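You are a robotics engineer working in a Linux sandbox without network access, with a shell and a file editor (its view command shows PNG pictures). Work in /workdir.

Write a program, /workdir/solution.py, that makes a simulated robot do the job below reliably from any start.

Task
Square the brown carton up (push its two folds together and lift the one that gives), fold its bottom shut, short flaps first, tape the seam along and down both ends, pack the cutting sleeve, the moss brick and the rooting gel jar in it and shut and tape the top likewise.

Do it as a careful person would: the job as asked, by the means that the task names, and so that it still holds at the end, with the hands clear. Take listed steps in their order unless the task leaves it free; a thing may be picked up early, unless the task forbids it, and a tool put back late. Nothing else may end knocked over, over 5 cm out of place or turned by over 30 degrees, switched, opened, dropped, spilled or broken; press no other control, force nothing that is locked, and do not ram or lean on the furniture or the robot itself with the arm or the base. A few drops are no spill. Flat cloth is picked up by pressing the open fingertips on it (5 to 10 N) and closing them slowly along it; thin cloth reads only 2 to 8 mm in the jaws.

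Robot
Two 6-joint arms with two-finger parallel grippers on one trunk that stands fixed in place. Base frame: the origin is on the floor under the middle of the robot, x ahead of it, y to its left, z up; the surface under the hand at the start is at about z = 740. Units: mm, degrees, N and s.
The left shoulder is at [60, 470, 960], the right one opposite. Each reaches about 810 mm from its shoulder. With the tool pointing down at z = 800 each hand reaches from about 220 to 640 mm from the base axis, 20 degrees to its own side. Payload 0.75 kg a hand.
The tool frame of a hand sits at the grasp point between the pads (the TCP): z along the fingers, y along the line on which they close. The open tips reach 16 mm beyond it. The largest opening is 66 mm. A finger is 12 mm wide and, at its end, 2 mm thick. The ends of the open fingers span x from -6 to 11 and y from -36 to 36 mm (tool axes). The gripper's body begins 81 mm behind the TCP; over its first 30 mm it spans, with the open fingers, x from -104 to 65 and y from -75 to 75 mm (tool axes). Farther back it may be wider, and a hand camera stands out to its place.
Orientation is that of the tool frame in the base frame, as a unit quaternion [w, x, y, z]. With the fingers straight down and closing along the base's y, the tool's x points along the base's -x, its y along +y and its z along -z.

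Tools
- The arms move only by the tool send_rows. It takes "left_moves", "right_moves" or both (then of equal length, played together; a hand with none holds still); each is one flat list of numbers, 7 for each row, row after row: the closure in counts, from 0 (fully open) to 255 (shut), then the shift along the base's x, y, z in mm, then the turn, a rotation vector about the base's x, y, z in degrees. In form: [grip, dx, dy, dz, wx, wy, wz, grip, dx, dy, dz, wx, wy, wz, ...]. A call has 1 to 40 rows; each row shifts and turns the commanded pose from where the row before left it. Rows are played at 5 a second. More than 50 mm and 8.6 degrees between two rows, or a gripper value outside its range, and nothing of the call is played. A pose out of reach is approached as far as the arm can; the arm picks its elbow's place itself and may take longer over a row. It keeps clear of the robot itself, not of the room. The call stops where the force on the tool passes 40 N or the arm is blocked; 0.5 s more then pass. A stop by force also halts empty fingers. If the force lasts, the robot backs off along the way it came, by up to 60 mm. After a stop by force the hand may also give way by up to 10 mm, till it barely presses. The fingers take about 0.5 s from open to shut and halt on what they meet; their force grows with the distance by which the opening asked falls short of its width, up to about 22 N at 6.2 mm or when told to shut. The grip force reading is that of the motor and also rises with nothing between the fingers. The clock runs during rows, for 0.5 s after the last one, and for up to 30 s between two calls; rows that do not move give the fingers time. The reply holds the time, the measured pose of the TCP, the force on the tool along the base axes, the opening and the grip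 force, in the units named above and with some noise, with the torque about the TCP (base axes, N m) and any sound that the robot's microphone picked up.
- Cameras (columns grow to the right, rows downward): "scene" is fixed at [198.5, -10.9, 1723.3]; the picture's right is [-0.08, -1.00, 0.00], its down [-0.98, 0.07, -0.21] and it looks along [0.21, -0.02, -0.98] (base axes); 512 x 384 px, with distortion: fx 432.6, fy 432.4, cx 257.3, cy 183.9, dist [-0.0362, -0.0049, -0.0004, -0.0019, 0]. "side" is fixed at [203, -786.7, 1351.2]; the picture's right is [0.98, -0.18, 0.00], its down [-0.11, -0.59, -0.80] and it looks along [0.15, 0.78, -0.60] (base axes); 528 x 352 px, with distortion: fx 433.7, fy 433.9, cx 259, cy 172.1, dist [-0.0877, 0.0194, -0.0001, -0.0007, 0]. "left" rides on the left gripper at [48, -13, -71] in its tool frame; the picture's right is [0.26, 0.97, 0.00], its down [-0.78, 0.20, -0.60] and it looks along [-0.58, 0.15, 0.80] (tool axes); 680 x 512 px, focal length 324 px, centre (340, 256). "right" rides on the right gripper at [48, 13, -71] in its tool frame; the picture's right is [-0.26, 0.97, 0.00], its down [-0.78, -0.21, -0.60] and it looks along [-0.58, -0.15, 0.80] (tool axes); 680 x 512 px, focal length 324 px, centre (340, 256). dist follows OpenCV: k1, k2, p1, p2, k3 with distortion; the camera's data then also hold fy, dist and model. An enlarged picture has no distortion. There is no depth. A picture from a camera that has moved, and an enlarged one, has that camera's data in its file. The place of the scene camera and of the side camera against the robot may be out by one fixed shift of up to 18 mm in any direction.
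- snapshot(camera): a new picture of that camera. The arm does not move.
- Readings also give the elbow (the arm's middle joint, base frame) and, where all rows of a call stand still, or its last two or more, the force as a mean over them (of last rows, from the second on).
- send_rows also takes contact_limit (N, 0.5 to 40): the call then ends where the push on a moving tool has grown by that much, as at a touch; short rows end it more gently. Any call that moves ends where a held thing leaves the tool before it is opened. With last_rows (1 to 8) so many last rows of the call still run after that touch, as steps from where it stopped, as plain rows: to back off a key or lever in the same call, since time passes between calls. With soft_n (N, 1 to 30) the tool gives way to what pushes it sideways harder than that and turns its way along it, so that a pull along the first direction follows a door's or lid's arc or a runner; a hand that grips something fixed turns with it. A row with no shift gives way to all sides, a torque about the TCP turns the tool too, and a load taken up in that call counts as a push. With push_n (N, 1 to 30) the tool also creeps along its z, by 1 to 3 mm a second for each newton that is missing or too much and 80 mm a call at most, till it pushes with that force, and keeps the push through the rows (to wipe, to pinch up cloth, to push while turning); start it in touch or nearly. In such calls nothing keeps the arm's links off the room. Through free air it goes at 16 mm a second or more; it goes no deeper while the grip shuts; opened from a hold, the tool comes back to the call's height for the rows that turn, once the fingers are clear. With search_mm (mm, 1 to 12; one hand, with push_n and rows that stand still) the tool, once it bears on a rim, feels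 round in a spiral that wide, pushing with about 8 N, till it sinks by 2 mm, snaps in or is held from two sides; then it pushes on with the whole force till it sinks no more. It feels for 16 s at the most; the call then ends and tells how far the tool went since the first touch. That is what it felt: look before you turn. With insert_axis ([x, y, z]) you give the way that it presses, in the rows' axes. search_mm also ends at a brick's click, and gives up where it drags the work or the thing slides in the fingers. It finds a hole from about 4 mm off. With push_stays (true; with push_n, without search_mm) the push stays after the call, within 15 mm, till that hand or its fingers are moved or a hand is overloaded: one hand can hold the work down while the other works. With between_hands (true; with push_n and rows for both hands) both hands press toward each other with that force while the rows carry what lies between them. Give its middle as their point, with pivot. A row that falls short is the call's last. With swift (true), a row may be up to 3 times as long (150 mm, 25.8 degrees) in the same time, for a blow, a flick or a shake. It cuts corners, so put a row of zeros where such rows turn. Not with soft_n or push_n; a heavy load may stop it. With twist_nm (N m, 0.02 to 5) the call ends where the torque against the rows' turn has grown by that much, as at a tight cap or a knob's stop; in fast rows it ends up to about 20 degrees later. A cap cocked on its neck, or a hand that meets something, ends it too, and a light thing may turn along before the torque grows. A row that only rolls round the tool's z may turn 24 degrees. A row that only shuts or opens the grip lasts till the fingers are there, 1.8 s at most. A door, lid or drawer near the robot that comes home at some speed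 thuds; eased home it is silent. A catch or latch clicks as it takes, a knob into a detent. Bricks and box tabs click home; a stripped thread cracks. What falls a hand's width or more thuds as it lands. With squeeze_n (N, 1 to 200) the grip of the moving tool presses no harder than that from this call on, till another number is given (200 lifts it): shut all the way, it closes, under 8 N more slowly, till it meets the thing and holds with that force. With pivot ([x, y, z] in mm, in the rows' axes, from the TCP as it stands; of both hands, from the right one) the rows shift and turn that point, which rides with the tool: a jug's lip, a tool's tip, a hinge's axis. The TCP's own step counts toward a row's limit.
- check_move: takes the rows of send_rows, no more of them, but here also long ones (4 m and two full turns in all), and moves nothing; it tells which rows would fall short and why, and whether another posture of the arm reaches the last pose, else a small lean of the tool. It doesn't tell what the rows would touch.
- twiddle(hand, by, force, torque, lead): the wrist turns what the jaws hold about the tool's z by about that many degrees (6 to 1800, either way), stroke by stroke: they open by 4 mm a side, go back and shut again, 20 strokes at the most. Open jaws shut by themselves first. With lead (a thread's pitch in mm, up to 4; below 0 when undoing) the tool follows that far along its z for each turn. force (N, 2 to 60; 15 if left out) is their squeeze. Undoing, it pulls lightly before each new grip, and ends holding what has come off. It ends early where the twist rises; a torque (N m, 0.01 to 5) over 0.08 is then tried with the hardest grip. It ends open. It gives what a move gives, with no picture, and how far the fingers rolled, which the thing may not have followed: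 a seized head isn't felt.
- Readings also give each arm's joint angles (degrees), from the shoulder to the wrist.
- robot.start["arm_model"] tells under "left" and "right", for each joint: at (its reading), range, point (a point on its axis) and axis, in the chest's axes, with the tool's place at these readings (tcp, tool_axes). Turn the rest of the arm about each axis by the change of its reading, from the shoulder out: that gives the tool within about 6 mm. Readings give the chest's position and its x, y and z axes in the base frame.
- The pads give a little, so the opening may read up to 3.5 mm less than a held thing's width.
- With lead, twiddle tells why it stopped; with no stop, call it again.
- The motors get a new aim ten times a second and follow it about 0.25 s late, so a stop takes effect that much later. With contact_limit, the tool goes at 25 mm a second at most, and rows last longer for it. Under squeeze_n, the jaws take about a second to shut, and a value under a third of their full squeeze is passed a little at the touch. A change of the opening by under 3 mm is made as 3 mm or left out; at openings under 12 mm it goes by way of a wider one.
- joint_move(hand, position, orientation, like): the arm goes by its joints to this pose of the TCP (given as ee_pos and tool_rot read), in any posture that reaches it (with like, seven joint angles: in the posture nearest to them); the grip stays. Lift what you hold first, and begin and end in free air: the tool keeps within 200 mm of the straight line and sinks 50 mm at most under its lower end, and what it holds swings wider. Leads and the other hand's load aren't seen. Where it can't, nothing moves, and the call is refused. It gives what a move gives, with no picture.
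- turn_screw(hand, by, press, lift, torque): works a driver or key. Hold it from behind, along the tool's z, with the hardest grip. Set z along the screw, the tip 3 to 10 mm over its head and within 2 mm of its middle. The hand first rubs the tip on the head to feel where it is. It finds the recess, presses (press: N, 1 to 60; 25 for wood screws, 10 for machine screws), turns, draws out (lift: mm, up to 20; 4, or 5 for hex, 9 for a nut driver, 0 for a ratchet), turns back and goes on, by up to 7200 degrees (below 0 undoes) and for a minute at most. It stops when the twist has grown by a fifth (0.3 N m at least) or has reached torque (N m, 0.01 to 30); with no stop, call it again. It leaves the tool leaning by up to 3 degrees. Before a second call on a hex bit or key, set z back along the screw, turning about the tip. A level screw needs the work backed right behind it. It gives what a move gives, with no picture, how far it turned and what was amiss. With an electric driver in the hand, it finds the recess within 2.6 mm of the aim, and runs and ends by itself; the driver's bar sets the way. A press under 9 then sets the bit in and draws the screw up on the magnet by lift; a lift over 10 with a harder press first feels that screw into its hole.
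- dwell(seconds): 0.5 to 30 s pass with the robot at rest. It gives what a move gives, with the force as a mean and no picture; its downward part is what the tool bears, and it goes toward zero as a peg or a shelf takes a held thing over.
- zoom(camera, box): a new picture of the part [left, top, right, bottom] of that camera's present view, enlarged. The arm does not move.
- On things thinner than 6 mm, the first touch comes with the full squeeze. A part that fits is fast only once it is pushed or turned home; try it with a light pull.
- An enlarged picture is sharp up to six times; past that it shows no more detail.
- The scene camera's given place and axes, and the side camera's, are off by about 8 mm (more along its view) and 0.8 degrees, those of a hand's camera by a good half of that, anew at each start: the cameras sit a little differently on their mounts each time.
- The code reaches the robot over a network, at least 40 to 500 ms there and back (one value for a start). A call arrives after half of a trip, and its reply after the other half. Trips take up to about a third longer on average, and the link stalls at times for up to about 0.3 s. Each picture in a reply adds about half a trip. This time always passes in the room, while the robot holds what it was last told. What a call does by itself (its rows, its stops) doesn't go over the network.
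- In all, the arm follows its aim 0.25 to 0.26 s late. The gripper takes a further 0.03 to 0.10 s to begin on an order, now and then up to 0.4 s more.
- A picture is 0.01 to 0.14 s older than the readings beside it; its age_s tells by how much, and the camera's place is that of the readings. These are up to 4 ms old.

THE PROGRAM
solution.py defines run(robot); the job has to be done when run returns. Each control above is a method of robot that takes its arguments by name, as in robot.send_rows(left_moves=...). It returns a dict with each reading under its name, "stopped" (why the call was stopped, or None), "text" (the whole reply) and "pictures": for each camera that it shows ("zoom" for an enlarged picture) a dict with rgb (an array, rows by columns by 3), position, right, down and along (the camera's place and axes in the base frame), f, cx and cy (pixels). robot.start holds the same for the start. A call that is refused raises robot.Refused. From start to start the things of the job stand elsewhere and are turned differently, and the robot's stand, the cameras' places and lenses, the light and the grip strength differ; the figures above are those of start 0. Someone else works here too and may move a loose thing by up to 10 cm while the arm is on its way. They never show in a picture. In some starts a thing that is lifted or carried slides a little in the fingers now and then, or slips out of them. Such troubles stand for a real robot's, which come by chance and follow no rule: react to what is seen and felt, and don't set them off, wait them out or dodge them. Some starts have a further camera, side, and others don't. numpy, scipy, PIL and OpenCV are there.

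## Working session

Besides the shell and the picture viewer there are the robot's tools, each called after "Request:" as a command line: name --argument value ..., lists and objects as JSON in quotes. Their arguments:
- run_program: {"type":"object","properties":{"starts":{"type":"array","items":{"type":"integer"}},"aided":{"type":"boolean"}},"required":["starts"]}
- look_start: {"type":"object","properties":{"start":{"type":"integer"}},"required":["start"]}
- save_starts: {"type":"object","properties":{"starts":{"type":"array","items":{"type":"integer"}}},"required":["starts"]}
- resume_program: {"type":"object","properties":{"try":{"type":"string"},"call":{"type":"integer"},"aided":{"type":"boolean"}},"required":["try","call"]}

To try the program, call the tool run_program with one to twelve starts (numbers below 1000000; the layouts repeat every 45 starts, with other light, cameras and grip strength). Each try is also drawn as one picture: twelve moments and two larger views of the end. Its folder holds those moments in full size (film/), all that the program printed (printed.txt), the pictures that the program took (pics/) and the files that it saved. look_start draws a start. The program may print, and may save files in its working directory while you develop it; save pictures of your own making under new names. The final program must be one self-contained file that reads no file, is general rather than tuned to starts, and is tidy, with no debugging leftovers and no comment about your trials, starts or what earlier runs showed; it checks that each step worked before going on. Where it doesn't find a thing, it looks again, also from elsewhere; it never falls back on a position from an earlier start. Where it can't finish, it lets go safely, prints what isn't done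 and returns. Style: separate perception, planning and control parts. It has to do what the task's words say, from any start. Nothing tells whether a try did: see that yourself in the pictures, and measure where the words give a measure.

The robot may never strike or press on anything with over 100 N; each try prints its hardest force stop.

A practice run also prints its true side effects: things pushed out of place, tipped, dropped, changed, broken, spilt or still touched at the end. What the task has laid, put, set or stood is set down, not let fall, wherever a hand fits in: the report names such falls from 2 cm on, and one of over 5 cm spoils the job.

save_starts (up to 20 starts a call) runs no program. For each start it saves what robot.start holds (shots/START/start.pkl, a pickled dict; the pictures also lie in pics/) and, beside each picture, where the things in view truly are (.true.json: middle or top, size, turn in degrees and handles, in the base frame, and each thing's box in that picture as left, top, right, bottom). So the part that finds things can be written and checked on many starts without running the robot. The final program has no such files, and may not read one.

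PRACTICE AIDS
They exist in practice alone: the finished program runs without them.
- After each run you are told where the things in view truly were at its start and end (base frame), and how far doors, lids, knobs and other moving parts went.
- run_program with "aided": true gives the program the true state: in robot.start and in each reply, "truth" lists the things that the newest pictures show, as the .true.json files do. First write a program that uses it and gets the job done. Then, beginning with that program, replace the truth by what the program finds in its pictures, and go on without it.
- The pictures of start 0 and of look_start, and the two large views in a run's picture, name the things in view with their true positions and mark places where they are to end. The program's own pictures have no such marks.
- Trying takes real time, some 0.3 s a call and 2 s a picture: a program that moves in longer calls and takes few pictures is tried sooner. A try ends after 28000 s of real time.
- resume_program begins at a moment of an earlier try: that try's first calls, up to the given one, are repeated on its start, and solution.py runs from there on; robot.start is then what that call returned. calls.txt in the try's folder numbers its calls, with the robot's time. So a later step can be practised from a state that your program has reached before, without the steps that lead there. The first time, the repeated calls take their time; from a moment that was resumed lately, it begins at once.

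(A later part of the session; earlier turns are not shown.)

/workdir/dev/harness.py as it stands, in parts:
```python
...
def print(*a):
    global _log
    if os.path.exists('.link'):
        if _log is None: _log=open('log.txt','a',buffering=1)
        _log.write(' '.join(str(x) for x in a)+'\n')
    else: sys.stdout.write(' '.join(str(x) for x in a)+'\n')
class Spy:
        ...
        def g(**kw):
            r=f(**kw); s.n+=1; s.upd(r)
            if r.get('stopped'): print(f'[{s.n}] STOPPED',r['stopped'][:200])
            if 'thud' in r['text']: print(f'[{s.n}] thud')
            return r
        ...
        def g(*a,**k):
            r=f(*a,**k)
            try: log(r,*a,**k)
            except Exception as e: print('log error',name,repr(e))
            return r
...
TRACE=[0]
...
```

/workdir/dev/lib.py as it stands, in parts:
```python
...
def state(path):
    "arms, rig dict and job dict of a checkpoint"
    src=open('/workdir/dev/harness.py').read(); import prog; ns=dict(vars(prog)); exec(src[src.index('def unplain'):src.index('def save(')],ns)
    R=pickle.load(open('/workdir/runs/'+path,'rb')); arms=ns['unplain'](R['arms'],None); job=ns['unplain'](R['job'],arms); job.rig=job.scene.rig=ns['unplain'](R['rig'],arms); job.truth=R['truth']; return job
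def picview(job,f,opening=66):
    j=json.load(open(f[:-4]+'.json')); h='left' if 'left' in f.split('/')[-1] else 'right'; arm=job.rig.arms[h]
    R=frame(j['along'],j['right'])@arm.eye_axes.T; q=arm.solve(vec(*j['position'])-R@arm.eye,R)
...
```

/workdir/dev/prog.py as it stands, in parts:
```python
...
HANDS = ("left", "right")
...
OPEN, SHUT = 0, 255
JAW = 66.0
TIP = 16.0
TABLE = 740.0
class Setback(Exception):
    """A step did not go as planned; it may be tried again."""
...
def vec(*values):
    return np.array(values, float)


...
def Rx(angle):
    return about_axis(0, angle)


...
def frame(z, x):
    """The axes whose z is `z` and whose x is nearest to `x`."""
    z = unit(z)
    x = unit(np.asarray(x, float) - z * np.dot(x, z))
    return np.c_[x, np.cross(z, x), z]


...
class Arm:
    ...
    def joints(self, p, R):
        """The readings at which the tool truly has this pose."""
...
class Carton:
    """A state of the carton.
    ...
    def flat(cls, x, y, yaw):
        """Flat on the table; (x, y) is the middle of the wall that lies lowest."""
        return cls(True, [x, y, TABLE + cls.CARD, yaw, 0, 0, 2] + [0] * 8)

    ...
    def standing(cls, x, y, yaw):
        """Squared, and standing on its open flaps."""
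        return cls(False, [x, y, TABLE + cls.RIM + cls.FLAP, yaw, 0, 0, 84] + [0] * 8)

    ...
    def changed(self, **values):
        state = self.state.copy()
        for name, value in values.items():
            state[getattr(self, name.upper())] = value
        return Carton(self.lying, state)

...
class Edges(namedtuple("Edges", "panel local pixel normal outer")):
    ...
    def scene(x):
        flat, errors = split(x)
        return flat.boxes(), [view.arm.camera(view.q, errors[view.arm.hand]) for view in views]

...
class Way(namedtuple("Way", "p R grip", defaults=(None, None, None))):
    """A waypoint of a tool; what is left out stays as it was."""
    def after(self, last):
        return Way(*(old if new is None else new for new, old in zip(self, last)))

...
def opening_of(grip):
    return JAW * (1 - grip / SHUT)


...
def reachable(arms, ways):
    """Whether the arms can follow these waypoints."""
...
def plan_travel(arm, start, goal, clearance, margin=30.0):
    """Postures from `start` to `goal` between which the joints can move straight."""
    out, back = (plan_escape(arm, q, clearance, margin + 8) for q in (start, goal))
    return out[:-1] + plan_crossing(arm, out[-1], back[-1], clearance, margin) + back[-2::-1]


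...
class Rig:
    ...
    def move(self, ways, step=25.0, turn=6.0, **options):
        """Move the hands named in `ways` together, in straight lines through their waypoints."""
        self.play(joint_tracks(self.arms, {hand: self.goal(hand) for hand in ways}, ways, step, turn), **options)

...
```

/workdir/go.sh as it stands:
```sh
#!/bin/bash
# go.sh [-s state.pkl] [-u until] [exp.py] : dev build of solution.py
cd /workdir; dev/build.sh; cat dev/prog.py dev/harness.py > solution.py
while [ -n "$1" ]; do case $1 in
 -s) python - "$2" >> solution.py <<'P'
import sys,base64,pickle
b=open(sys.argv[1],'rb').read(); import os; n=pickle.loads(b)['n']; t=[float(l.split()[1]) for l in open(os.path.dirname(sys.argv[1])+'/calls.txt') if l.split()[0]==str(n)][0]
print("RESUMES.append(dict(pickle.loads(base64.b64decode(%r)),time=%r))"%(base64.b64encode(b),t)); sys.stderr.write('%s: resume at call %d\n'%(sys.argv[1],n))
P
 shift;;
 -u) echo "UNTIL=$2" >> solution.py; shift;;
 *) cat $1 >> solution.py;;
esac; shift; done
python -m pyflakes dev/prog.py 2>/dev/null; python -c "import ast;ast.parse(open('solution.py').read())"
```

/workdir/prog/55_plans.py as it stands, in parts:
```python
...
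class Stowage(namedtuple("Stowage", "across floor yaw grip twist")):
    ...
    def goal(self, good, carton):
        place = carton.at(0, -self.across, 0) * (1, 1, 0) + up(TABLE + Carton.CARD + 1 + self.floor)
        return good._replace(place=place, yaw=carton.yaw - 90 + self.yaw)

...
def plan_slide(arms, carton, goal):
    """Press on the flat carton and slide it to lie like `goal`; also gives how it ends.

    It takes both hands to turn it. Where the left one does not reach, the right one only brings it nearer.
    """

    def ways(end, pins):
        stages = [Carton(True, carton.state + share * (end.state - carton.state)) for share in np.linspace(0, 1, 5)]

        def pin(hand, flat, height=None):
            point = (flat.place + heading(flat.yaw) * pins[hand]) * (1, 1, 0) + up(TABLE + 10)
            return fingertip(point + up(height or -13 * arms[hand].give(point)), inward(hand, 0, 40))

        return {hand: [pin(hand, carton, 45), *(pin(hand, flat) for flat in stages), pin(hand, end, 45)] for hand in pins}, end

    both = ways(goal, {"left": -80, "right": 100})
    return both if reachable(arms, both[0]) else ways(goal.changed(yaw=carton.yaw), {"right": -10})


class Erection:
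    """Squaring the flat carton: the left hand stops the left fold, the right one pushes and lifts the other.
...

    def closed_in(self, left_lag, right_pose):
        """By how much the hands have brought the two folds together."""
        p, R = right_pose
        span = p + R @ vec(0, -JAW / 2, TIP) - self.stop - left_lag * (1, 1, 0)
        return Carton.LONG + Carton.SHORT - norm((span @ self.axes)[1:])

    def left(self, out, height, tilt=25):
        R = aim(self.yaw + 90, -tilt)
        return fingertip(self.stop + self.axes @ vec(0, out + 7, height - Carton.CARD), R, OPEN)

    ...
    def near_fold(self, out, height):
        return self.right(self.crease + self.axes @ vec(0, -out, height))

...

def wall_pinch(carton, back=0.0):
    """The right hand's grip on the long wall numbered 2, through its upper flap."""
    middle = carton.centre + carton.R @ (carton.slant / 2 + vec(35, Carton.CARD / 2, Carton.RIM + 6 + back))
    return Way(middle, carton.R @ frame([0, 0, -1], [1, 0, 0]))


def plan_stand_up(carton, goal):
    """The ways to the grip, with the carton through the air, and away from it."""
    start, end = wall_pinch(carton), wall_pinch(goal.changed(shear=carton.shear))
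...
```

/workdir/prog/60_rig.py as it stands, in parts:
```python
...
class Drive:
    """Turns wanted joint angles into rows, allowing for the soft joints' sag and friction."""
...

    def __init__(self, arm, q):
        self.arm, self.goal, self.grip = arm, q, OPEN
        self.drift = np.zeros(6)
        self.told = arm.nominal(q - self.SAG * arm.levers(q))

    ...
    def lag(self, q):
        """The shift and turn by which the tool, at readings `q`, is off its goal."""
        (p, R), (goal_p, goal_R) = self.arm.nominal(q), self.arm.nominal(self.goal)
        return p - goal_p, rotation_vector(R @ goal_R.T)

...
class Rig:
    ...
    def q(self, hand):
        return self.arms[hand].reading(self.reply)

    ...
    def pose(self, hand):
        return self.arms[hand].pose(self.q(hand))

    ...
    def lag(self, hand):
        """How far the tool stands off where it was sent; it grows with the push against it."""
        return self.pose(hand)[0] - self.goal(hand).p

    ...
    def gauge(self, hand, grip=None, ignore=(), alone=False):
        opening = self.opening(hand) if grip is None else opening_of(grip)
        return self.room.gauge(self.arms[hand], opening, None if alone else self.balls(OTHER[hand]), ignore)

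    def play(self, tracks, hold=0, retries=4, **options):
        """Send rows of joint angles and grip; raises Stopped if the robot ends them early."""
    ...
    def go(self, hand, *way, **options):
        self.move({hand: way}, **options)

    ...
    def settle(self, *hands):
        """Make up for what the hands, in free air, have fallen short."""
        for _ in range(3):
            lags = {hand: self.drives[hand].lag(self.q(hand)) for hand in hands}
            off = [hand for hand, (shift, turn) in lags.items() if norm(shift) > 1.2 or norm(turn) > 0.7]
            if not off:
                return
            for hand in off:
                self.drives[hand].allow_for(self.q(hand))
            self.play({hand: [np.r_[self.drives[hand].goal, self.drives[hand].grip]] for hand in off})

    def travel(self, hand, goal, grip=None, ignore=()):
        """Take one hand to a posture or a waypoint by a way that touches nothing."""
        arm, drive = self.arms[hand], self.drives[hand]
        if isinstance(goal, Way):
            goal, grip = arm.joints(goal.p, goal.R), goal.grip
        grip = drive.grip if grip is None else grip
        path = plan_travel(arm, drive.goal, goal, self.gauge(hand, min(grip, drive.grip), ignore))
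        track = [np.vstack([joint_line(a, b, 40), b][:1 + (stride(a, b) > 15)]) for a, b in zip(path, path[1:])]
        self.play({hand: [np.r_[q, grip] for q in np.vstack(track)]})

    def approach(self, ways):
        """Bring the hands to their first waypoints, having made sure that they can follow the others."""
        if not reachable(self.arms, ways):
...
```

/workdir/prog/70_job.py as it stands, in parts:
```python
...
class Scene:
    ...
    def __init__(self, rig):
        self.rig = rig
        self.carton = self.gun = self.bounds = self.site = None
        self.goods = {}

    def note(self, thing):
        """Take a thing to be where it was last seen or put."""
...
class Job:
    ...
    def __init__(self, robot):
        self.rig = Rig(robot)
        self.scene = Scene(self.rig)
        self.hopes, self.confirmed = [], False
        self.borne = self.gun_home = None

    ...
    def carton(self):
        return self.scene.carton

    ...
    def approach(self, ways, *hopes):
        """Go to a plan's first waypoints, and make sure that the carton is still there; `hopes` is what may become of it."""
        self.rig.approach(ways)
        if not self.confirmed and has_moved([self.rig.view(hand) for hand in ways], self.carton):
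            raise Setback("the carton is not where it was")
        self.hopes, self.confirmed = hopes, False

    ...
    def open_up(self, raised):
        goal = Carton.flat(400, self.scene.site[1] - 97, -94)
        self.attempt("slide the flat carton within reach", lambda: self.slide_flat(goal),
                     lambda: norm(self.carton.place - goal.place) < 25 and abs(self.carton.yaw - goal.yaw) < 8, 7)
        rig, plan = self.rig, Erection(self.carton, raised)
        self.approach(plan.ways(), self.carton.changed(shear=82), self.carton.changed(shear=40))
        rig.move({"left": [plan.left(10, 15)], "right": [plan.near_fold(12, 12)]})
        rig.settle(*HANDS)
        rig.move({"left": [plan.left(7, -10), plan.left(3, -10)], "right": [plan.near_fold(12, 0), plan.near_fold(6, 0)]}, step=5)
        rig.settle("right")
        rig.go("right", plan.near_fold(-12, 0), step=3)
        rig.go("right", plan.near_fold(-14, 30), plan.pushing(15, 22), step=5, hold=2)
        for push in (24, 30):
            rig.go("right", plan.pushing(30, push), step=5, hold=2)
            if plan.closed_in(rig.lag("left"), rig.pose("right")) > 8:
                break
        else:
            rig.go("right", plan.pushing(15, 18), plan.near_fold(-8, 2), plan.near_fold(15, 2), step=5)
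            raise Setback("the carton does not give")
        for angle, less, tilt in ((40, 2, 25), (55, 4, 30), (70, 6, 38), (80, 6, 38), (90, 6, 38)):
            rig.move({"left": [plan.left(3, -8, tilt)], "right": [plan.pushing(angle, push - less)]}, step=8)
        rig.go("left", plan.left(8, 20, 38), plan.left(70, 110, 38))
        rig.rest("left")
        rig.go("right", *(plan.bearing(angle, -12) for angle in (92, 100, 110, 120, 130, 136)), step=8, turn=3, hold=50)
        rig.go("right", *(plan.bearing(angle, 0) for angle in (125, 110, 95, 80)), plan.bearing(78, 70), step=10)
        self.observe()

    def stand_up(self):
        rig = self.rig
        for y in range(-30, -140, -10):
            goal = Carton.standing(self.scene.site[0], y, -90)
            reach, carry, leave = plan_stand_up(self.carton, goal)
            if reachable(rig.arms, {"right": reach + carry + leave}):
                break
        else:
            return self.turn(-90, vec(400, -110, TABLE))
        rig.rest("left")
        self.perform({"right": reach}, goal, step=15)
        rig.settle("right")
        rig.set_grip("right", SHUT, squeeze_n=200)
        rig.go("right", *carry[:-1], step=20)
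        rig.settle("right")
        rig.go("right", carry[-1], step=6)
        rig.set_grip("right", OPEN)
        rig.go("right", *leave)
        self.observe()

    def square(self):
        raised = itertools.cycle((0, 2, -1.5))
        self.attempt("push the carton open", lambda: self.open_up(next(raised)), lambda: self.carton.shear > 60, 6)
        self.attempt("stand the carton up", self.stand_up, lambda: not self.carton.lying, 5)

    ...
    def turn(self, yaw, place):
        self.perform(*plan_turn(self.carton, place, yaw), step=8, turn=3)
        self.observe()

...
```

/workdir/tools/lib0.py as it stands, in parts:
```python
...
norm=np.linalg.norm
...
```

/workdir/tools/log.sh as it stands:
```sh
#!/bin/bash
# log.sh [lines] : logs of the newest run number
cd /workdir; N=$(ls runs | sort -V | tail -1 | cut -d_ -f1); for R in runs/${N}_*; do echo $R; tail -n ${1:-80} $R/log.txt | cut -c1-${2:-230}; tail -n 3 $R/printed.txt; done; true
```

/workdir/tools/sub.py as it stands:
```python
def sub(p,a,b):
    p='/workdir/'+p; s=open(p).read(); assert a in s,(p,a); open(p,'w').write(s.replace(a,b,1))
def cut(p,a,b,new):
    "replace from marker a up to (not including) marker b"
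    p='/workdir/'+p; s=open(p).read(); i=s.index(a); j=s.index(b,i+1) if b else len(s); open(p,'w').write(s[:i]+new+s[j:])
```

Request:
resume_program --try "090_start33" --call 196

```text
start 33: the program ran to its end; ended at 380 s after 21 calls; force stops 0; side effects: none; picture: runs/095_start33/film.png
truly, at the start (base frame, mm): brown carton middle [428.0, -28.0, 742.0], turned -78.0 degrees; cutting sleeve middle [560.0, 177.0, 759.0], turned -83.0 degrees; brown carton inside top [385.0, -37.0, 818.0], turned -78.0 degrees; moss brick middle [468.0, 169.0, 756.0], turned -113.0 degrees; rooting gel jar middle [364.0, 163.0, 760.0], turned -99.0 degrees; brown carton left bottom flap middle [338.0, -11.0, 748.0], turned to 0.0 degrees (shut 90.0, open 0.0); brown carton front bottom flap middle [342.0, -46.0, 742.0], turned to 0.0 degrees (shut 90.0, open 0.0); brown carton left wall middle [421.0, 7.0, 748.0], turned to 2.0 degrees (shut 90.0, open 0.0); brown carton back bottom flap middle [373.0, -193.0, 751.0], turned to 0.0 degrees (shut 90.0, open 0.0); brown carton back wall middle [460.0, -174.0, 751.0], turned to 178.0 degrees (shut 90.0, open 0.0); brown carton left top flap middle [504.0, 24.0, 748.0], turned to 0.0 degrees (shut 90.0, open 0.0); brown carton right wall middle [467.0, -209.0, 744.0], turned to 2.0 degrees (shut 90.0, open 0.0); brown carton front top flap middle [515.0, -9.0, 742.0], turned to 0.0 degrees (shut 90.0, open 0.0); brown carton back top flap middle [547.0, -156.0, 751.0], turned to 0.0 degrees (shut 90.0, open 0.0); carton leaflet middle [724.0, 195.0, 873.0], turned -91.0 degrees
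truly, at the end (base frame, mm): brown carton middle [396.0, -126.0, 742.0], turned -89.0 degrees; cutting sleeve middle [563.0, 254.0, 759.0], turned -90.0 degrees; moss brick middle [475.0, 244.0, 756.0], turned 0.0 degrees; rooting gel jar middle [383.0, 247.0, 760.0], turned -9.0 degrees; brown carton back bottom flap middle [308.0, -144.0, 895.0], turned to 0.0 degrees (shut 90.0, open 0.0); brown carton back wall middle [397.0, -142.0, 895.0], turned to 96.4 degrees (shut 90.0, open 0.0); brown carton right bottom flap middle [314.0, -248.0, 818.0], turned to -0.0 degrees (shut 90.0, open 0.0); brown carton left bottom flap middle [309.0, -24.0, 818.0], turned to 0.0 degrees (shut 90.0, open 0.0); brown carton right wall middle [399.0, -246.0, 818.0], turned to 83.6 degrees (shut 90.0, open 0.0); brown carton left wall middle [394.0, -22.0, 818.0], turned to 83.6 degrees (shut 90.0, open 0.0); brown carton back top flap middle [485.0, -140.0, 895.0], turned to 0.0 degrees (shut 90.0, open 0.0); brown carton right top flap middle [484.0, -243.0, 818.0], turned to -0.0 degrees (shut 90.0, open 0.0); brown carton left top flap middle [478.0, -20.0, 818.0], turned to 0.0 degrees (shut 90.0, open 0.0); brown carton front bottom flap middle [307.0, -128.0, 742.0], turned to 0.2 degrees (shut 90.0, open 0.0); brown carton front top flap middle [485.0, -123.0, 742.0], turned to 0.0 degrees (shut 90.0, open 0.0)
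truly, parts that move: brown carton left bottom flap turns from 90 (shut) to 0 (open) degrees: 0 at the start, 0 to 0 on the way, 0 at the end; brown carton front bottom flap turns from 90 (shut) to 0 (open) degrees: 0 at the start, 0 to 0.2 on the way, 0.2 at the end; brown carton left wall turns from 90 (shut) to 0 (open) degrees: 2 at the start, 2 to 83.6 on the way, 83.6 at the end; brown carton back bottom flap turns from 90 (shut) to 0 (open) degrees: 0 at the start, 0 to 0 on the way, 0 at the end; brown carton back wall turns from 90 (shut) to 0 (open) degrees: 178 at the start, 96.4 to 178 on the way, 96.4 at the end; brown carton left top flap turns from 90 (shut) to 0 (open) degrees: 0 at the start, 0 to 0 on the way, 0 at the end; brown carton right wall turns from 90 (shut) to 0 (open) degrees: 2 at the start, 2 to 83.6 on the way, 83.6 at the end; brown carton front top flap turns from 90 (shut) to 0 (open) degrees: 0 at the start, 0 to 0 on the way, 0 at the end
```

```bash
cd /workdir && tools/log.sh 30 600 | cut -c1-600 | awk 'NR<=3{print} NR>3{print substr($0,1,140)}'
```

```text
runs/095_start33
[ 1.  0. -0.] right hand would fall short: row 11, 12, 13, 14, 15, 16, 17, 18, 19, 20, 21 (row 11: the arm would meet the robot's body; short by 12.0 mm and 0.0 degrees; no clear posture reaches the last pose from here)
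0 230 ['11', '11'] lowest z 910 right hand would fall short: row 11, 12, 13, 14, 15, 16, 17, 18, 19, 20, 21 (row 11: the arm would meet the robot's body; short by 12.0 mm and 0.0 deg
0 260 ['11', '11'] lowest z 910 right hand would fall short: row 11, 12, 13, 14, 15, 16, 17, 18, 19, 20, 21 (row 11: the arm would meet the 
0 290 ['14', '14'] lowest z 880 right hand would fall short: row 14, 15, 16, 17, 18, 19, 20, 21 (row 14: the arm would meet the robot's body
0 320 ['14', '14'] lowest z 880 right hand would fall short: row 14, 15, 16, 17, 18, 19, 20, 21 (row 14: the arm would meet the robot's body
0 340 ['14', '14'] lowest z 880 right hand would fall short: row 14, 15, 16, 17, 18, 19, 20, 21 (row 14: the arm would meet the robot's body
0 360 ['15', '15'] lowest z 870 right hand would fall short: row 15, 16, 17, 18, 19, 20, 21 (row 15: the arm would meet the robot's body; sh
0 380 ['16', '16'] lowest z 860 right hand would fall short: row 16, 17, 18, 19, 20, 21 (row 16: the arm would meet the robot's body; short 
15 230 ['13', '13'] lowest z 890 right hand would fall short: row 13, 14, 15, 16, 17, 18, 19, 20, 21 (row 13: the arm would meet the robot's
15 260 ['13', '13'] lowest z 890 right hand would fall short: row 13, 14, 15, 16, 17, 18, 19, 20, 21 (row 13: the arm would meet the robot's
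15 290 ['13', '13'] lowest z 890 right hand would fall short: row 13, 14, 15, 16, 17, 18, 19, 20, 21 (row 13: the arm would meet the robot's
15 320 ['18', '18'] lowest z 840 right hand would fall short: row 18, 19, 20, 21 (row 18: the arm would meet the robot's body; short by 6.0 
15 340 ['19', '19'] lowest z 830 right hand would fall short: row 19, 20, 21 (row 19: the arm would meet the robot's body; short by 12.0 mm 
15 360 ['20', '20'] lowest z 820 right hand would fall short: row 20, 21 (row 20: the arm would meet the robot's body; short by 6.0 mm and 0
15 380 ['21', '21'] lowest z 810 right hand would fall short: row 21 (row 21: the arm would meet the robot's body; short by 5.0 mm and 0.0 d
25 230 ['14', '14'] lowest z 880 right hand would fall short: row 14, 15, 16, 17, 18, 19, 20, 21 (row 14: the arm would meet the robot's bod
25 260 ['14', '14'] lowest z 880 right hand would fall short: row 14, 15, 16, 17, 18, 19, 20, 21 (row 14: the arm would meet the robot's bod
25 290 ['15', '15'] lowest z 870 right hand would fall short: row 15, 16, 17, 18, 19, 20, 21 (row 15: the arm would meet the robot's body; s
25 320 ['21', '21'] lowest z 810 right hand would fall short: row 21 (row 21: the arm would meet the robot's body; short by 11.0 mm and 0.0 
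25 340 [] lowest z None every row is in reach
25 360 [] lowest z None every row is in reach
25 380 [] lowest z None every row is in reach
```

```bash
cd /workdir && PYTHONPATH=tools python - <<'E'
from sub import *
sub('prog/55_plans.py','''for share in np.linspace(0, 1, 5)]

        def pin''','''for share in np.linspace(0, 1, 5)]
        stages += [end.changed(y=end.place[1] + 35), end] * (abs(end.yaw - carton.yaw) > 4)

        def pin''')
sub('prog/55_plans.py','''    It takes both hands to turn it. Where''','''    It takes both hands, and some sliding to and fro, to turn it. Where''')
sub('prog/55_plans.py','''def wall_pinch(carton, back=0.0):
    """The right hand's grip on the long wall numbered 2, through its upper flap."""
    middle = carton.centre + carton.R @ (carton.slant / 2 + vec(35, Carton.CARD / 2, Carton.RIM + 6 + back))
    return Way(middle, carton.R @ frame([0, 0, -1], [1, 0, 0]))
''','''def wall_pinch(carton, back=0.0):
    """The right hand's grip on the long wall numbered 2, through its upper flap.

    On its way there, `back` mm short of it, the hand comes from higher up, clear of the robot's own body.
    """
    middle = carton.centre + carton.R @ (carton.slant / 2 + vec(35, Carton.CARD / 2 + 0.22 * back, Carton.RIM + 6 + back))
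    return Way(middle, carton.R @ Rx(-0.25 * back) @ frame([0, 0, -1], [1, 0, 0]))
''')
sub('prog/70_job.py','Carton.flat(400, self.scene.site[1] - 97, -94)','Carton.flat(425, self.scene.site[1] - 97, -92)')
sub('prog/70_job.py','self.turn(-90, vec(400, -110, TABLE))','self.turn(-90, vec(425, -110, TABLE))')
sub('prog/60_rig.py','''            self.play({hand: [np.r_[self.drives[hand].goal, self.drives[hand].grip]] for hand in off})
''','''            self.play({hand: [np.r_[self.drives[hand].goal, self.drives[hand].grip]] for hand in off})
        for hand in hands:
            if norm(self.lag(hand)) > 8:
                self.drives[hand] = Drive(self.arms[hand], self.q(hand), self.drives[hand].grip)
                raise Setback(f"the {hand} hand does not get to where it is sent")
''')
sub('prog/60_rig.py','''    def __init__(self, arm, q):
        self.arm, self.goal, self.grip = arm, q, OPEN''','''    def __init__(self, arm, q, grip=OPEN):
        self.arm, self.goal, self.grip = arm, q, grip''')
sub('prog/60_rig.py','''for q in np.vstack(track)]})
''','''for q in np.vstack(track)]})
        if norm(self.lag(hand)) > 15:
            self.settle(hand)
''')
E
./go.sh; cat > dev/t_su.py <<'E'
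from lib import *
job=state('090_start21/st_c298.pkl'); rig=job.rig
for x in (400,425,450,476):
  c=job.carton.changed(x=x); job.scene.note(c)
  for y in range(-30,-140,-10):
    reach,carry,leave=plan_stand_up(c,Carton.standing(job.scene.site[0],y,-90))
    if reachable(rig.arms,{'right':reach+carry+leave}): break
  else: print('none')
  arm=rig.arms['right']; q=arm.joints(reach[0].p,reach[0].R); g=rig.gauge('right',OPEN)
  print(x,y,reach[0].p,reach[0].R[:,2],q,g(q).min(),g(q).argmin(),g(rig.drives['right'].goal).min(), 'left at',rig.goal('left').p)
  try: print(len(plan_travel(arm,rig.drives['right'].goal,q,g)))
  except Exception as e: print(e)
E
cd dev; python t_su.py; cd ..
cat > exp/h1.py <<'E'
def experiment(job):
    rig=job.rig; TRACE[0]=2
    @after(Rig,'play')
    def _(r,rig,tracks,*a,**k):
        p,R=rig.pose('right'); pl,Rl=rig.pose('left'); print('      tipR',p+R@vec(0,-33,TIP),'tipL',pl+Rl@vec(0,-33,TIP),pl+Rl@vec(0,33,TIP))
    plan=Erection(job.carton,0); print('crease',plan.crease,'stop',plan.stop)
    rig.approach({'right':[plan.near_fold(-10,30)]}); rig.go('right',plan.near_fold(-10,-5),step=5,hold=2); rig.go('right',plan.near_fold(-10,30),plan.near_fold(12,30),plan.near_fold(12,-16),step=8,hold=2); rig.go('right',plan.near_fold(12,40))
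    Carton.flat=classmethod(lambda c,*a:job.carton)
    job.open_up(0)
E
./go.sh -s runs/090_start21/st_c169.pkl exp/h1.py
```

```text
Traceback (most recent call last):
  File "/workdir/dev/t_su.py", line 9, in <module>
    arm=rig.arms['right']; q=arm.joints(reach[0].p,reach[0].R); g=rig.gauge('right',OPEN)
                                                                  ~~~~~~~~~^^^^^^^^^^^^^^
  File "/workdir/dev/prog.py", line 1657, in gauge
    return self.room.gauge(self.arms[hand], opening, None if alone else self.balls(OTHER[hand]), ignore)
                                                                        ~~~~~~~~~~^^^^^^^^^^^^^
  File "/workdir/dev/prog.py", line 1652, in balls
    centres, radii = self.arms[hand].balls(self.q(hand)[None], self.opening(hand))
                                           ~~~~~~^^^^^^
  File "/workdir/dev/prog.py", line 1636, in q
    return self.arms[hand].reading(self.reply)
                                   ^^^^^^^^^^
AttributeError: 'Rig' object has no attribute 'reply'
runs/090_start21/st_c169.pkl: resume at call 169
```

Request:
resume_program --try "090_start21" --call 169 --aided true

```text
start 21: the program ran to its end; ended at 414 s after 74 calls; force stops 0; side effects: none; picture: runs/096_start21/film.png
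truly, at the start (base frame, mm): brown carton middle [373.0, -171.0, 742.0], turned -61.0 degrees; cutting sleeve middle [512.0, 83.0, 759.0], turned -121.0 degrees; brown carton inside top [335.0, -193.0, 818.0], turned -61.0 degrees; moss brick middle [402.0, 82.0, 756.0], turned -91.0 degrees; rooting gel jar middle [319.0, 129.0, 760.0], turned -123.0 degrees; brown carton front bottom flap middle [296.0, -214.0, 742.0], turned to 0.0 degrees (shut 90.0, open 0.0); brown carton back bottom flap middle [369.0, -345.0, 751.0], turned to 0.0 degrees (shut 90.0, open 0.0); brown carton left bottom flap middle [282.0, -182.0, 748.0], turned to 0.0 degrees (shut 90.0, open 0.0); brown carton back wall middle [447.0, -302.0, 751.0], turned to 178.0 degrees (shut 90.0, open 0.0); brown carton left wall middle [356.0, -140.0, 748.0], turned to 2.0 degrees (shut 90.0, open 0.0); brown carton right bottom flap middle [390.0, -374.0, 744.0], turned to -0.0 degrees (shut 90.0, open 0.0); brown carton right wall middle [464.0, -332.0, 744.0], turned to 2.0 degrees (shut 90.0, open 0.0); brown carton front top flap middle [451.0, -127.0, 742.0], turned to 0.0 degrees (shut 90.0, open 0.0); brown carton left top flap middle [430.0, -99.0, 748.0], turned to 0.0 degrees (shut 90.0, open 0.0); brown carton back top flap middle [524.0, -258.0, 751.0], turned to 0.0 degrees (shut 90.0, open 0.0); brown carton right top flap middle [538.0, -291.0, 744.0], turned to -0.0 degrees (shut 90.0, open 0.0)
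truly, at the end (base frame, mm): brown carton middle [395.0, -118.0, 742.0], turned -89.0 degrees; cutting sleeve middle [560.0, 261.0, 759.0], turned -90.0 degrees; brown carton inside top [350.0, -119.0, 818.0], turned -89.0 degrees; moss brick middle [469.0, 253.0, 756.0], turned 1.0 degrees; rooting gel jar middle [385.0, 247.0, 760.0], turned -122.0 degrees; brown carton back bottom flap middle [306.0, -135.0, 895.0], turned to 0.0 degrees (shut 90.0, open 0.0); brown carton back wall middle [395.0, -134.0, 895.0], turned to 96.2 degrees (shut 90.0, open 0.0); brown carton right bottom flap middle [311.0, -239.0, 818.0], turned to 0.0 degrees (shut 90.0, open 0.0); brown carton left bottom flap middle [308.0, -16.0, 818.0], turned to 0.0 degrees (shut 90.0, open 0.0); brown carton right wall middle [396.0, -238.0, 818.0], turned to 83.8 degrees (shut 90.0, open 0.0); brown carton back top flap middle [484.0, -133.0, 895.0], turned to 0.0 degrees (shut 90.0, open 0.0); brown carton left wall middle [393.0, -14.0, 818.0], turned to 83.8 degrees (shut 90.0, open 0.0); brown carton right top flap middle [481.0, -237.0, 818.0], turned to 0.0 degrees (shut 90.0, open 0.0); brown carton left top flap middle [478.0, -13.0, 818.0], turned to 0.0 degrees (shut 90.0, open 0.0); brown carton front bottom flap middle [306.0, -119.0, 742.0], turned to 0.4 degrees (shut 90.0, open 0.0); brown carton front top flap middle [483.0, -117.0, 742.0], turned to 0.0 degrees (shut 90.0, open 0.0)
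truly, parts that move: brown carton front bottom flap turns from 90 (shut) to 0 (open) degrees: 0 at the start, 0 to 0.4 on the way, 0.4 at the end; brown carton back bottom flap turns from 90 (shut) to 0 (open) degrees: 0 at the start, 0 to 0 on the way, 0 at the end; brown carton left bottom flap turns from 90 (shut) to 0 (open) degrees: 0 at the start, 0 to 0 on the way, 0 at the end; brown carton back wall turns from 90 (shut) to 0 (open) degrees: 178 at the start, 45 to 178 on the way, 96.2 at the end; brown carton left wall turns from 90 (shut) to 0 (open) degrees: 2 at the start, 2 to 135 on the way, 83.8 at the end; brown carton right bottom flap turns from 90 (shut) to 0 (open) degrees: -0 at the start, -0 to -0 on the way, 0 at the end; brown carton right wall turns from 90 (shut) to 0 (open) degrees: 2 at the start, 2 to 135 on the way, 83.8 at the end; brown carton front top flap turns from 90 (shut) to 0 (open) degrees: 0 at the start, 0 to 0 on the way, 0 at the end
```

```bash
cd /workdir && tools/log.sh 90 260 | sed 's/  */ /g; s/w66//g' | awk '/tipR/{print prev $0; prev=""; next} {if(prev!="")print prev; prev=$0} END{print prev}' | cut -c1-250
```

```text
runs/096_start21
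crease [ 396.2 -375.6 748.6] stop [394.4 -5.7 743.6]
[171] r p[ 396 -342 807] lag[-1 2 1] F[0 0 4]  | [ 395 -116 742] y-89 t0 s2 tipR [ 395.8 -363.8 779.5] tipL [ 277.2 -68. 1036.8] [ 331.6 -31. 1031.5]
[173] r p[ 396 -342 807] lag[ 0 -1 0] F[1 1 3]  | [ 395 -116 742] y-89 t0 s2 tipR [ 396.4 -367. 778.8] tipL [ 277.2 -68. 1036.8] [ 331.6 -31. 1031.5]
[175] r p[ 396 -342 807] lag[-1 0 -1] F[ 0 -2 3]  | [ 395 -116 742] y-89 t0 s2 tipR [ 395.4 -365.9 777.6] tipL [ 277.3 -68.3 1036.9] [ 331.7 -31.3 1031.7]
[177] r p[ 396 -342 807] lag[-1 1 -1] F[ 3 1 -2]  | [ 395 -116 742] y-89 t0 s2 tipR [ 395.2 -365.1 777.5] tipL [ 277.3 -68.3 1036.9] [ 331.7 -31.3 1031.7]
[179] r p[ 396 -342 772] lag[0 2 3] F[-1 -2 10]  | [ 395 -116 746] y-89 t2 s2 tipR [ 396.6 -363.6 746.8] tipL [ 277.5 -68.7 1036.6] [ 331.9 -31.7 1031.3]
[181] r p[ 396 -364 761] lag[ 1 -1 7] F[-9 -3 21] w65 | [ 396 -116 742] y-89 t0 s2 tipR [ 396.9 -388.7 739.2] tipL [ 276.6 -69.1 1036.6] [ 331. -32.2 1031.3]
[183] r p[ 396 -364 817] lag[ 0 -1 0] F[ 0 0 -5]  | [ 396 -116 742] y-89 t0 s2 tipR [ 396.5 -389.1 788.2] tipL [ 276.6 -69.1 1036.6] [ 331. -32.2 1031.3]
[183] > open_up 0
[185] l p[394 18 815] lag[ 5 -2 6] F[ 2 -2 3]  | [ 396 -116 742] y-89 t0 s2 tipR [ 397.2 -388.6 790.3] tipL [433. 9.7 806.8] [367.1 8.4 806.2]
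[187] r p[ 396 -364 829] lag[ 0 -1 0] F[ 0 0 -6]  | [ 396 -116 742] y-89 t0 s2 tipR [ 396.1 -388.8 800.6] tipL [433. 10.1 806.3] [367. 8.6 805.7]
[189] l p[394 18 815] lag[0 0 0] F[ 3 -4 1]  r p[ 396 -364 829] lag[0 0 3] F[-4 -1 -1]  | [ 396 -116 742] y-89 t0 s2 tipR [ 396.5 -387.5 803.3] tipL [427. 10.9 800.3] [361. 11. 800.5]
[191] r p[ 396 -364 829] lag[2 1 0] F[ 1 -1 3]  | [ 396 -116 742] y-89 t0 s2 tipR [ 398.3 -386.5 800.8] tipL [426.4 11.5 799.3] [360.4 11.4 799.6]
[193] r p[ 396 -364 829] lag[ 0 1 -1] F[0 0 2]  | [ 396 -116 742] y-89 t0 s2 tipR [ 396.5 -387.1 800.1] tipL [426.4 11.5 799.3] [360.4 11.4 799.6]
[197] l p[394 18 770] lag[0 0 1] F[ 1 -1 2]  r p[ 396 -364 789] lag[-2 1 -2] F[2 1 3]  | [ 396 -116 742] y-89 t0 s2 tipR [ 393.9 -386.9 758.6] tipL [427.3 10.9 756.1] [361.3 11.1 756.1]
[199] r p[ 396 -364 789] lag[-2 -1 -3] F[ 0 0 -5]  | [ 396 -116 742] y-89 t0 s2 tipR [ 393.6 -388.3 757.7] tipL [426.9 11.4 755.5] [360.9 11.5 755.6]
[201] r p[ 396 -364 789] lag[2 0 1] F[ 0 1 -5]  | [ 396 -116 742] y-89 t0 s2 tipR [ 398.6 -387.5 761.5] tipL [426.9 11.4 755.5] [360.9 11.5 755.6]
[203] r p[ 396 -364 789] lag[1 0 1] F[ 7 0 -4]  | [ 396 -116 742] y-89 t0 s2 tipR [ 397.6 -387.3 761.6] tipL [426.9 11.4 755.5] [360.9 11.5 755.6]
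[205] l p[394 11 745] lag[ 1 3 10] F[-15 24 21]  r p[ 396 -358 777] lag[-2 0 0] F[-5 -1 4]  | [ 396 -116 742] y-89 t0 s2 tipR [ 394.3 -381.7 748.9] tipL [428.5 6.4 740.8] [362.5 7.3 740.3]
[207] r p[ 396 -358 777] lag[4 0 1] F[-6 -1 2]  | [ 396 -116 742] y-89 t0 s2 tipR [ 400.3 -381.6 750.2] tipL [427.4 6.1 739.7] [361.4 7.1 739.3]
[209] r p[ 396 -358 777] lag[-1 1 -1] F[1 0 1]  | [ 396 -116 742] y-89 t0 s2 tipR [ 395.4 -380.9 747.9] tipL [427.9 5.6 740.3] [361.9 6.6 739.8]
[211] r p[ 396 -358 777] lag[-1 -1 0] F[-5 1 0]  | [ 396 -116 742] y-89 t0 s2 tipR [ 395.5 -382.5 748.7] tipL [427.9 5.6 740.3] [361.9 6.6 739.8]
[213] r p[ 396 -340 777] lag[ 1 -6 1] F[-6 -6 2]  | [ 399 -111 743] y-90 t0 s2 tipR [ 396.9 -370.2 749.3] tipL [427.9 6.3 739.4] [361.9 6.5 739.3]
[215] r p[ 396 -330 810] lag[ 3 -13 -2] F[ 0 -14 -5]  | [ 401 -112 743] y-90 t0 s14 tipR [ 399. -366.6 780.8] tipL [430.9 5.1 739.9] [364.9 4.8 739.8]
[217] r p[ 396 -313 844] lag[ 5 -15 2] F[ 0 -16 1]  | [ 401 -112 742] y-89 t0 s30 tipR [ 401.2 -352. 817.6] tipL [431.1 5.1 739.4] [365.1 4.4 739.5]
[219] l p[394 11 747] lag[3 1 7] F[0 7 3]  r p[ 396 -300 864] lag[ 6 -14 4] F[ 1 -13 3]  | [ 402 -113 743] y-89 t0 s40 tipR [ 402.4 -337.5 840.1] tipL [430.9 5.5 739.2] [364.9 4.7 739.4]
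[221] l p[394 12 746] lag[3 1 7] F[6 2 4]  r p[ 396 -274 889] lag[ 6 -8 6] F[ 2 -7 1]  | [ 402 -113 743] y-89 t1 s58 tipR [ 402.2 -305.3 867.2] tipL [430.5 5.2 739.4] [364.5 4.6 739.3]
[223] l p[394 14 745] lag[3 1 9] F[4 2 4]  r p[ 396 -242 907] lag[ 4 -3 8] F[-5 -4 0]  | [ 401 -112 745] y-90 t1 s74 tipR [ 399.9 -268.2 885.8] tipL [430.8 5.2 741.1] [364.8 4.7 740.6]
[225] l p[394 14 745] lag[4 1 9] F[4 1 2]  r p[ 395 -217 912] lag[ 3 -2 7] F[-4 -6 9]  | [ 400 -112 745] y-90 t2 s84 tipR [ 399.2 -241.7 891.1] tipL [431.2 5.1 741.2] [365.2 4.6 740.6]
[227] l p[394 14 745] lag[3 1 8] F[4 1 2]  r p[ 395 -192 914] lag[ 4 -2 7] F[-4 -5 7]  | [ 400 -112 745] y-90 t2 s94 tipR [ 399.6 -216.3 892.6] tipL [430.7 5.5 740.7] [364.7 4.9 740.3]
[229] l p[394 81 863] lag[ 0 -1 -3] F[ 8 -6 -4]  | [ 399 -112 742] y-90 t0 s93 tipR [ 399.6 -214.6 892.9] tipL [426.7 70.2 846.7] [360.7 70.1 847.1]
[231] l p[ 330 430 1090] lag[-1 2 -3] F[6 0 1]  | [ 399 -112 742] y-90 t0 s93 tipR [ 399.5 -213.7 892.7] tipL [ 329.2 399. 1070.6] [ 329.3 465. 1071.1]
[234] r p[395 -83 852] lag[ 4 2 15] F[-3 -7 13]  | [ 399 -110 742] y-89 t0 s135 tipR [ 399.4 -113.3 850.4] tipL [ 327.4 398.8 1071. ] [ 327.7 464.8 1071.5]
[236] r p[ 395 -222 976] lag[-1 -1 -1] F[ 0 2 -4]  | [ 395 -120 742] y-89 t0 s84 tipR [ 394.7 -256. 959.6] tipL [ 327.3 399.2 1071.4] [ 327.6 465.2 1072.1]
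[238] l p[ 302 19 1115] lag[-4 0 -2] F[-6 11 -6]  | [ 395 -120 742] y-89 t0 s84 tipR [ 395.2 -255.6 961.3] tipL [ 272.5 -3.6 1100.4] [ 327.4 32.9 1096.2]
[241] r p[ 310 -277 1103] lag[0 1 0] F[7 4 2]  | [ 395 -120 742] y-89 t0 s84 tipR [ 327.5 -295.2 1077.1] tipL [ 272.1 -4.7 1101.3] [ 327.1 31.6 1097.1]
[243] EST 1 [ 393.1 -119.6 743.2 -89.7 84.1] [ 0.1 3.2 0.4 -0. ] 0.77
```

```bash
cd /workdir && PYTHONPATH=tools python - <<'E'
from sub import *
cut('prog/70_job.py','''        rig.settle(*HANDS)
        rig.move({"left": [plan.left(7, -10)''','''        rig.go("right", plan.near_fold(-14, 30)''','''        rig.settle(*HANDS)
        rig.go("left", plan.left(7, -5), plan.left(3, -5), plan.left(3, -10), step=5)
        height = 0
        for _ in range(5):
            rig.go("right", plan.near_fold(18, height), plan.near_fold(5, height), step=4)
            error = plan.tip(rig.pose("right"))[2] - plan.crease[2]
            if abs(error) < 0.6:
                break
            height -= error
        rig.go("right", plan.near_fold(-12, height), step=3)
''')
sub('prog/70_job.py','''        rig.go("right", plan.near_fold(-12, height), step=3)
''','''        rig.go("right", plan.near_fold(-12, height), step=3)
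''')
sub('prog/70_job.py','itertools.cycle((0, 2, -1.5))','itertools.cycle((0.6, 1.8, -0.6))')
sub('prog/55_plans.py','''    def closed_in(self, left_lag, right_pose):
        """By how much the hands have brought the two folds together."""
        p, R = right_pose
        span = p + R @ vec(0, -JAW / 2, TIP) - self.stop''','''    @staticmethod
    def tip(right_pose):
        p, R = right_pose
        return p + R @ vec(0, -JAW / 2, TIP)

    def closed_in(self, left_lag, right_pose):
        """By how much the hands have brought the two folds together."""
        span = self.tip(right_pose) - self.stop''')
sub('dev/lib.py',"job.truth=R['truth']; return job","job.truth=R['truth']\n    job.rig.reply={**{h+'_joint angles':np.insert(d.goal,2,0) for h,d in job.rig.drives.items()},**{h+'_gripper_width':opening_of(d.grip) for h,d in job.rig.drives.items()}}\n    return job")
E
./go.sh; sed -n '/def open_up/,/def stand_up/p' prog/70_job.py | head -30; cd dev; python t_su.py
```

```text
    def open_up(self, raised):
        goal = Carton.flat(425, self.scene.site[1] - 97, -92)
        self.attempt("slide the flat carton within reach", lambda: self.slide_flat(goal),
                     lambda: norm(self.carton.place - goal.place) < 25 and abs(self.carton.yaw - goal.yaw) < 8, 7)
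        rig, plan = self.rig, Erection(self.carton, raised)
        self.approach(plan.ways(), self.carton.changed(shear=82), self.carton.changed(shear=40))
        rig.move({"left": [plan.left(10, 15)], "right": [plan.near_fold(12, 12)]})
        rig.settle(*HANDS)
        rig.go("left", plan.left(7, -5), plan.left(3, -5), plan.left(3, -10), step=5)
        height = 0
        for _ in range(5):
            rig.go("right", plan.near_fold(18, height), plan.near_fold(5, height), step=4)
            error = plan.tip(rig.pose("right"))[2] - plan.crease[2]
            if abs(error) < 0.6:
                break
            height -= error
        rig.go("right", plan.near_fold(-12, height), step=3)
        rig.go("right", plan.near_fold(-14, 30), plan.pushing(15, 22), step=5, hold=2)
        for push in (24, 30):
            rig.go("right", plan.pushing(30, push), step=5, hold=2)
            if plan.closed_in(rig.lag("left"), rig.pose("right")) > 8:
                break
        else:
            rig.go("right", plan.pushing(15, 18), plan.near_fold(-8, 2), plan.near_fold(15, 2), step=5)
            raise Setback("the carton does not give")
        for angle, less, tilt in ((40, 2, 25), (55, 4, 30), (70, 6, 38), (80, 6, 38), (90, 6, 38)):
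            rig.move({"left": [plan.left(3, -8, tilt)], "right": [plan.pushing(angle, push - less)]}, step=8)
        rig.go("left", plan.left(8, 20, 38), plan.left(70, 110, 38))
        rig.rest("left")
        rig.go("right", *(plan.bearing(angle, -12) for angle in (92, 100, 110, 120, 130, 136)), step=8, turn=3, hold=50)
400 -30 [ 252.7 -176.   917.3] [ 0.9  0.1 -0.4] [ 87.4   7.3 138.2 -81.8  62.3  50.4] 30.54388783429681 8 167.7928238198117 left at [ 276.6  115.6 1163.5]
4
425 -30 [ 277.7 -176.   917.3] [ 0.9  0.1 -0.4] [ 82.1   7.6 137.7 -86.   59.3  49.9] 30.543875045668123 8 167.7928238198117 left at [ 276.6  115.6 1163.5]
5
450 -30 [ 302.7 -176.   917.3] [ 0.9  0.1 -0.4] [ 76.9   8.2 136.7 -90.   56.3  49.4] 30.543855393178866 8 167.7928238198117 left at [ 276.6  115.6 1163.5]
5
476 -30 [ 328.7 -176.   917.3] [ 0.9  0.1 -0.4] [ 71.7   9.1 135.2 -93.9  53.2  49. ] 30.54382487861978 8 167.7928238198117 left at [ 276.6  115.6 1163.5]
5
```

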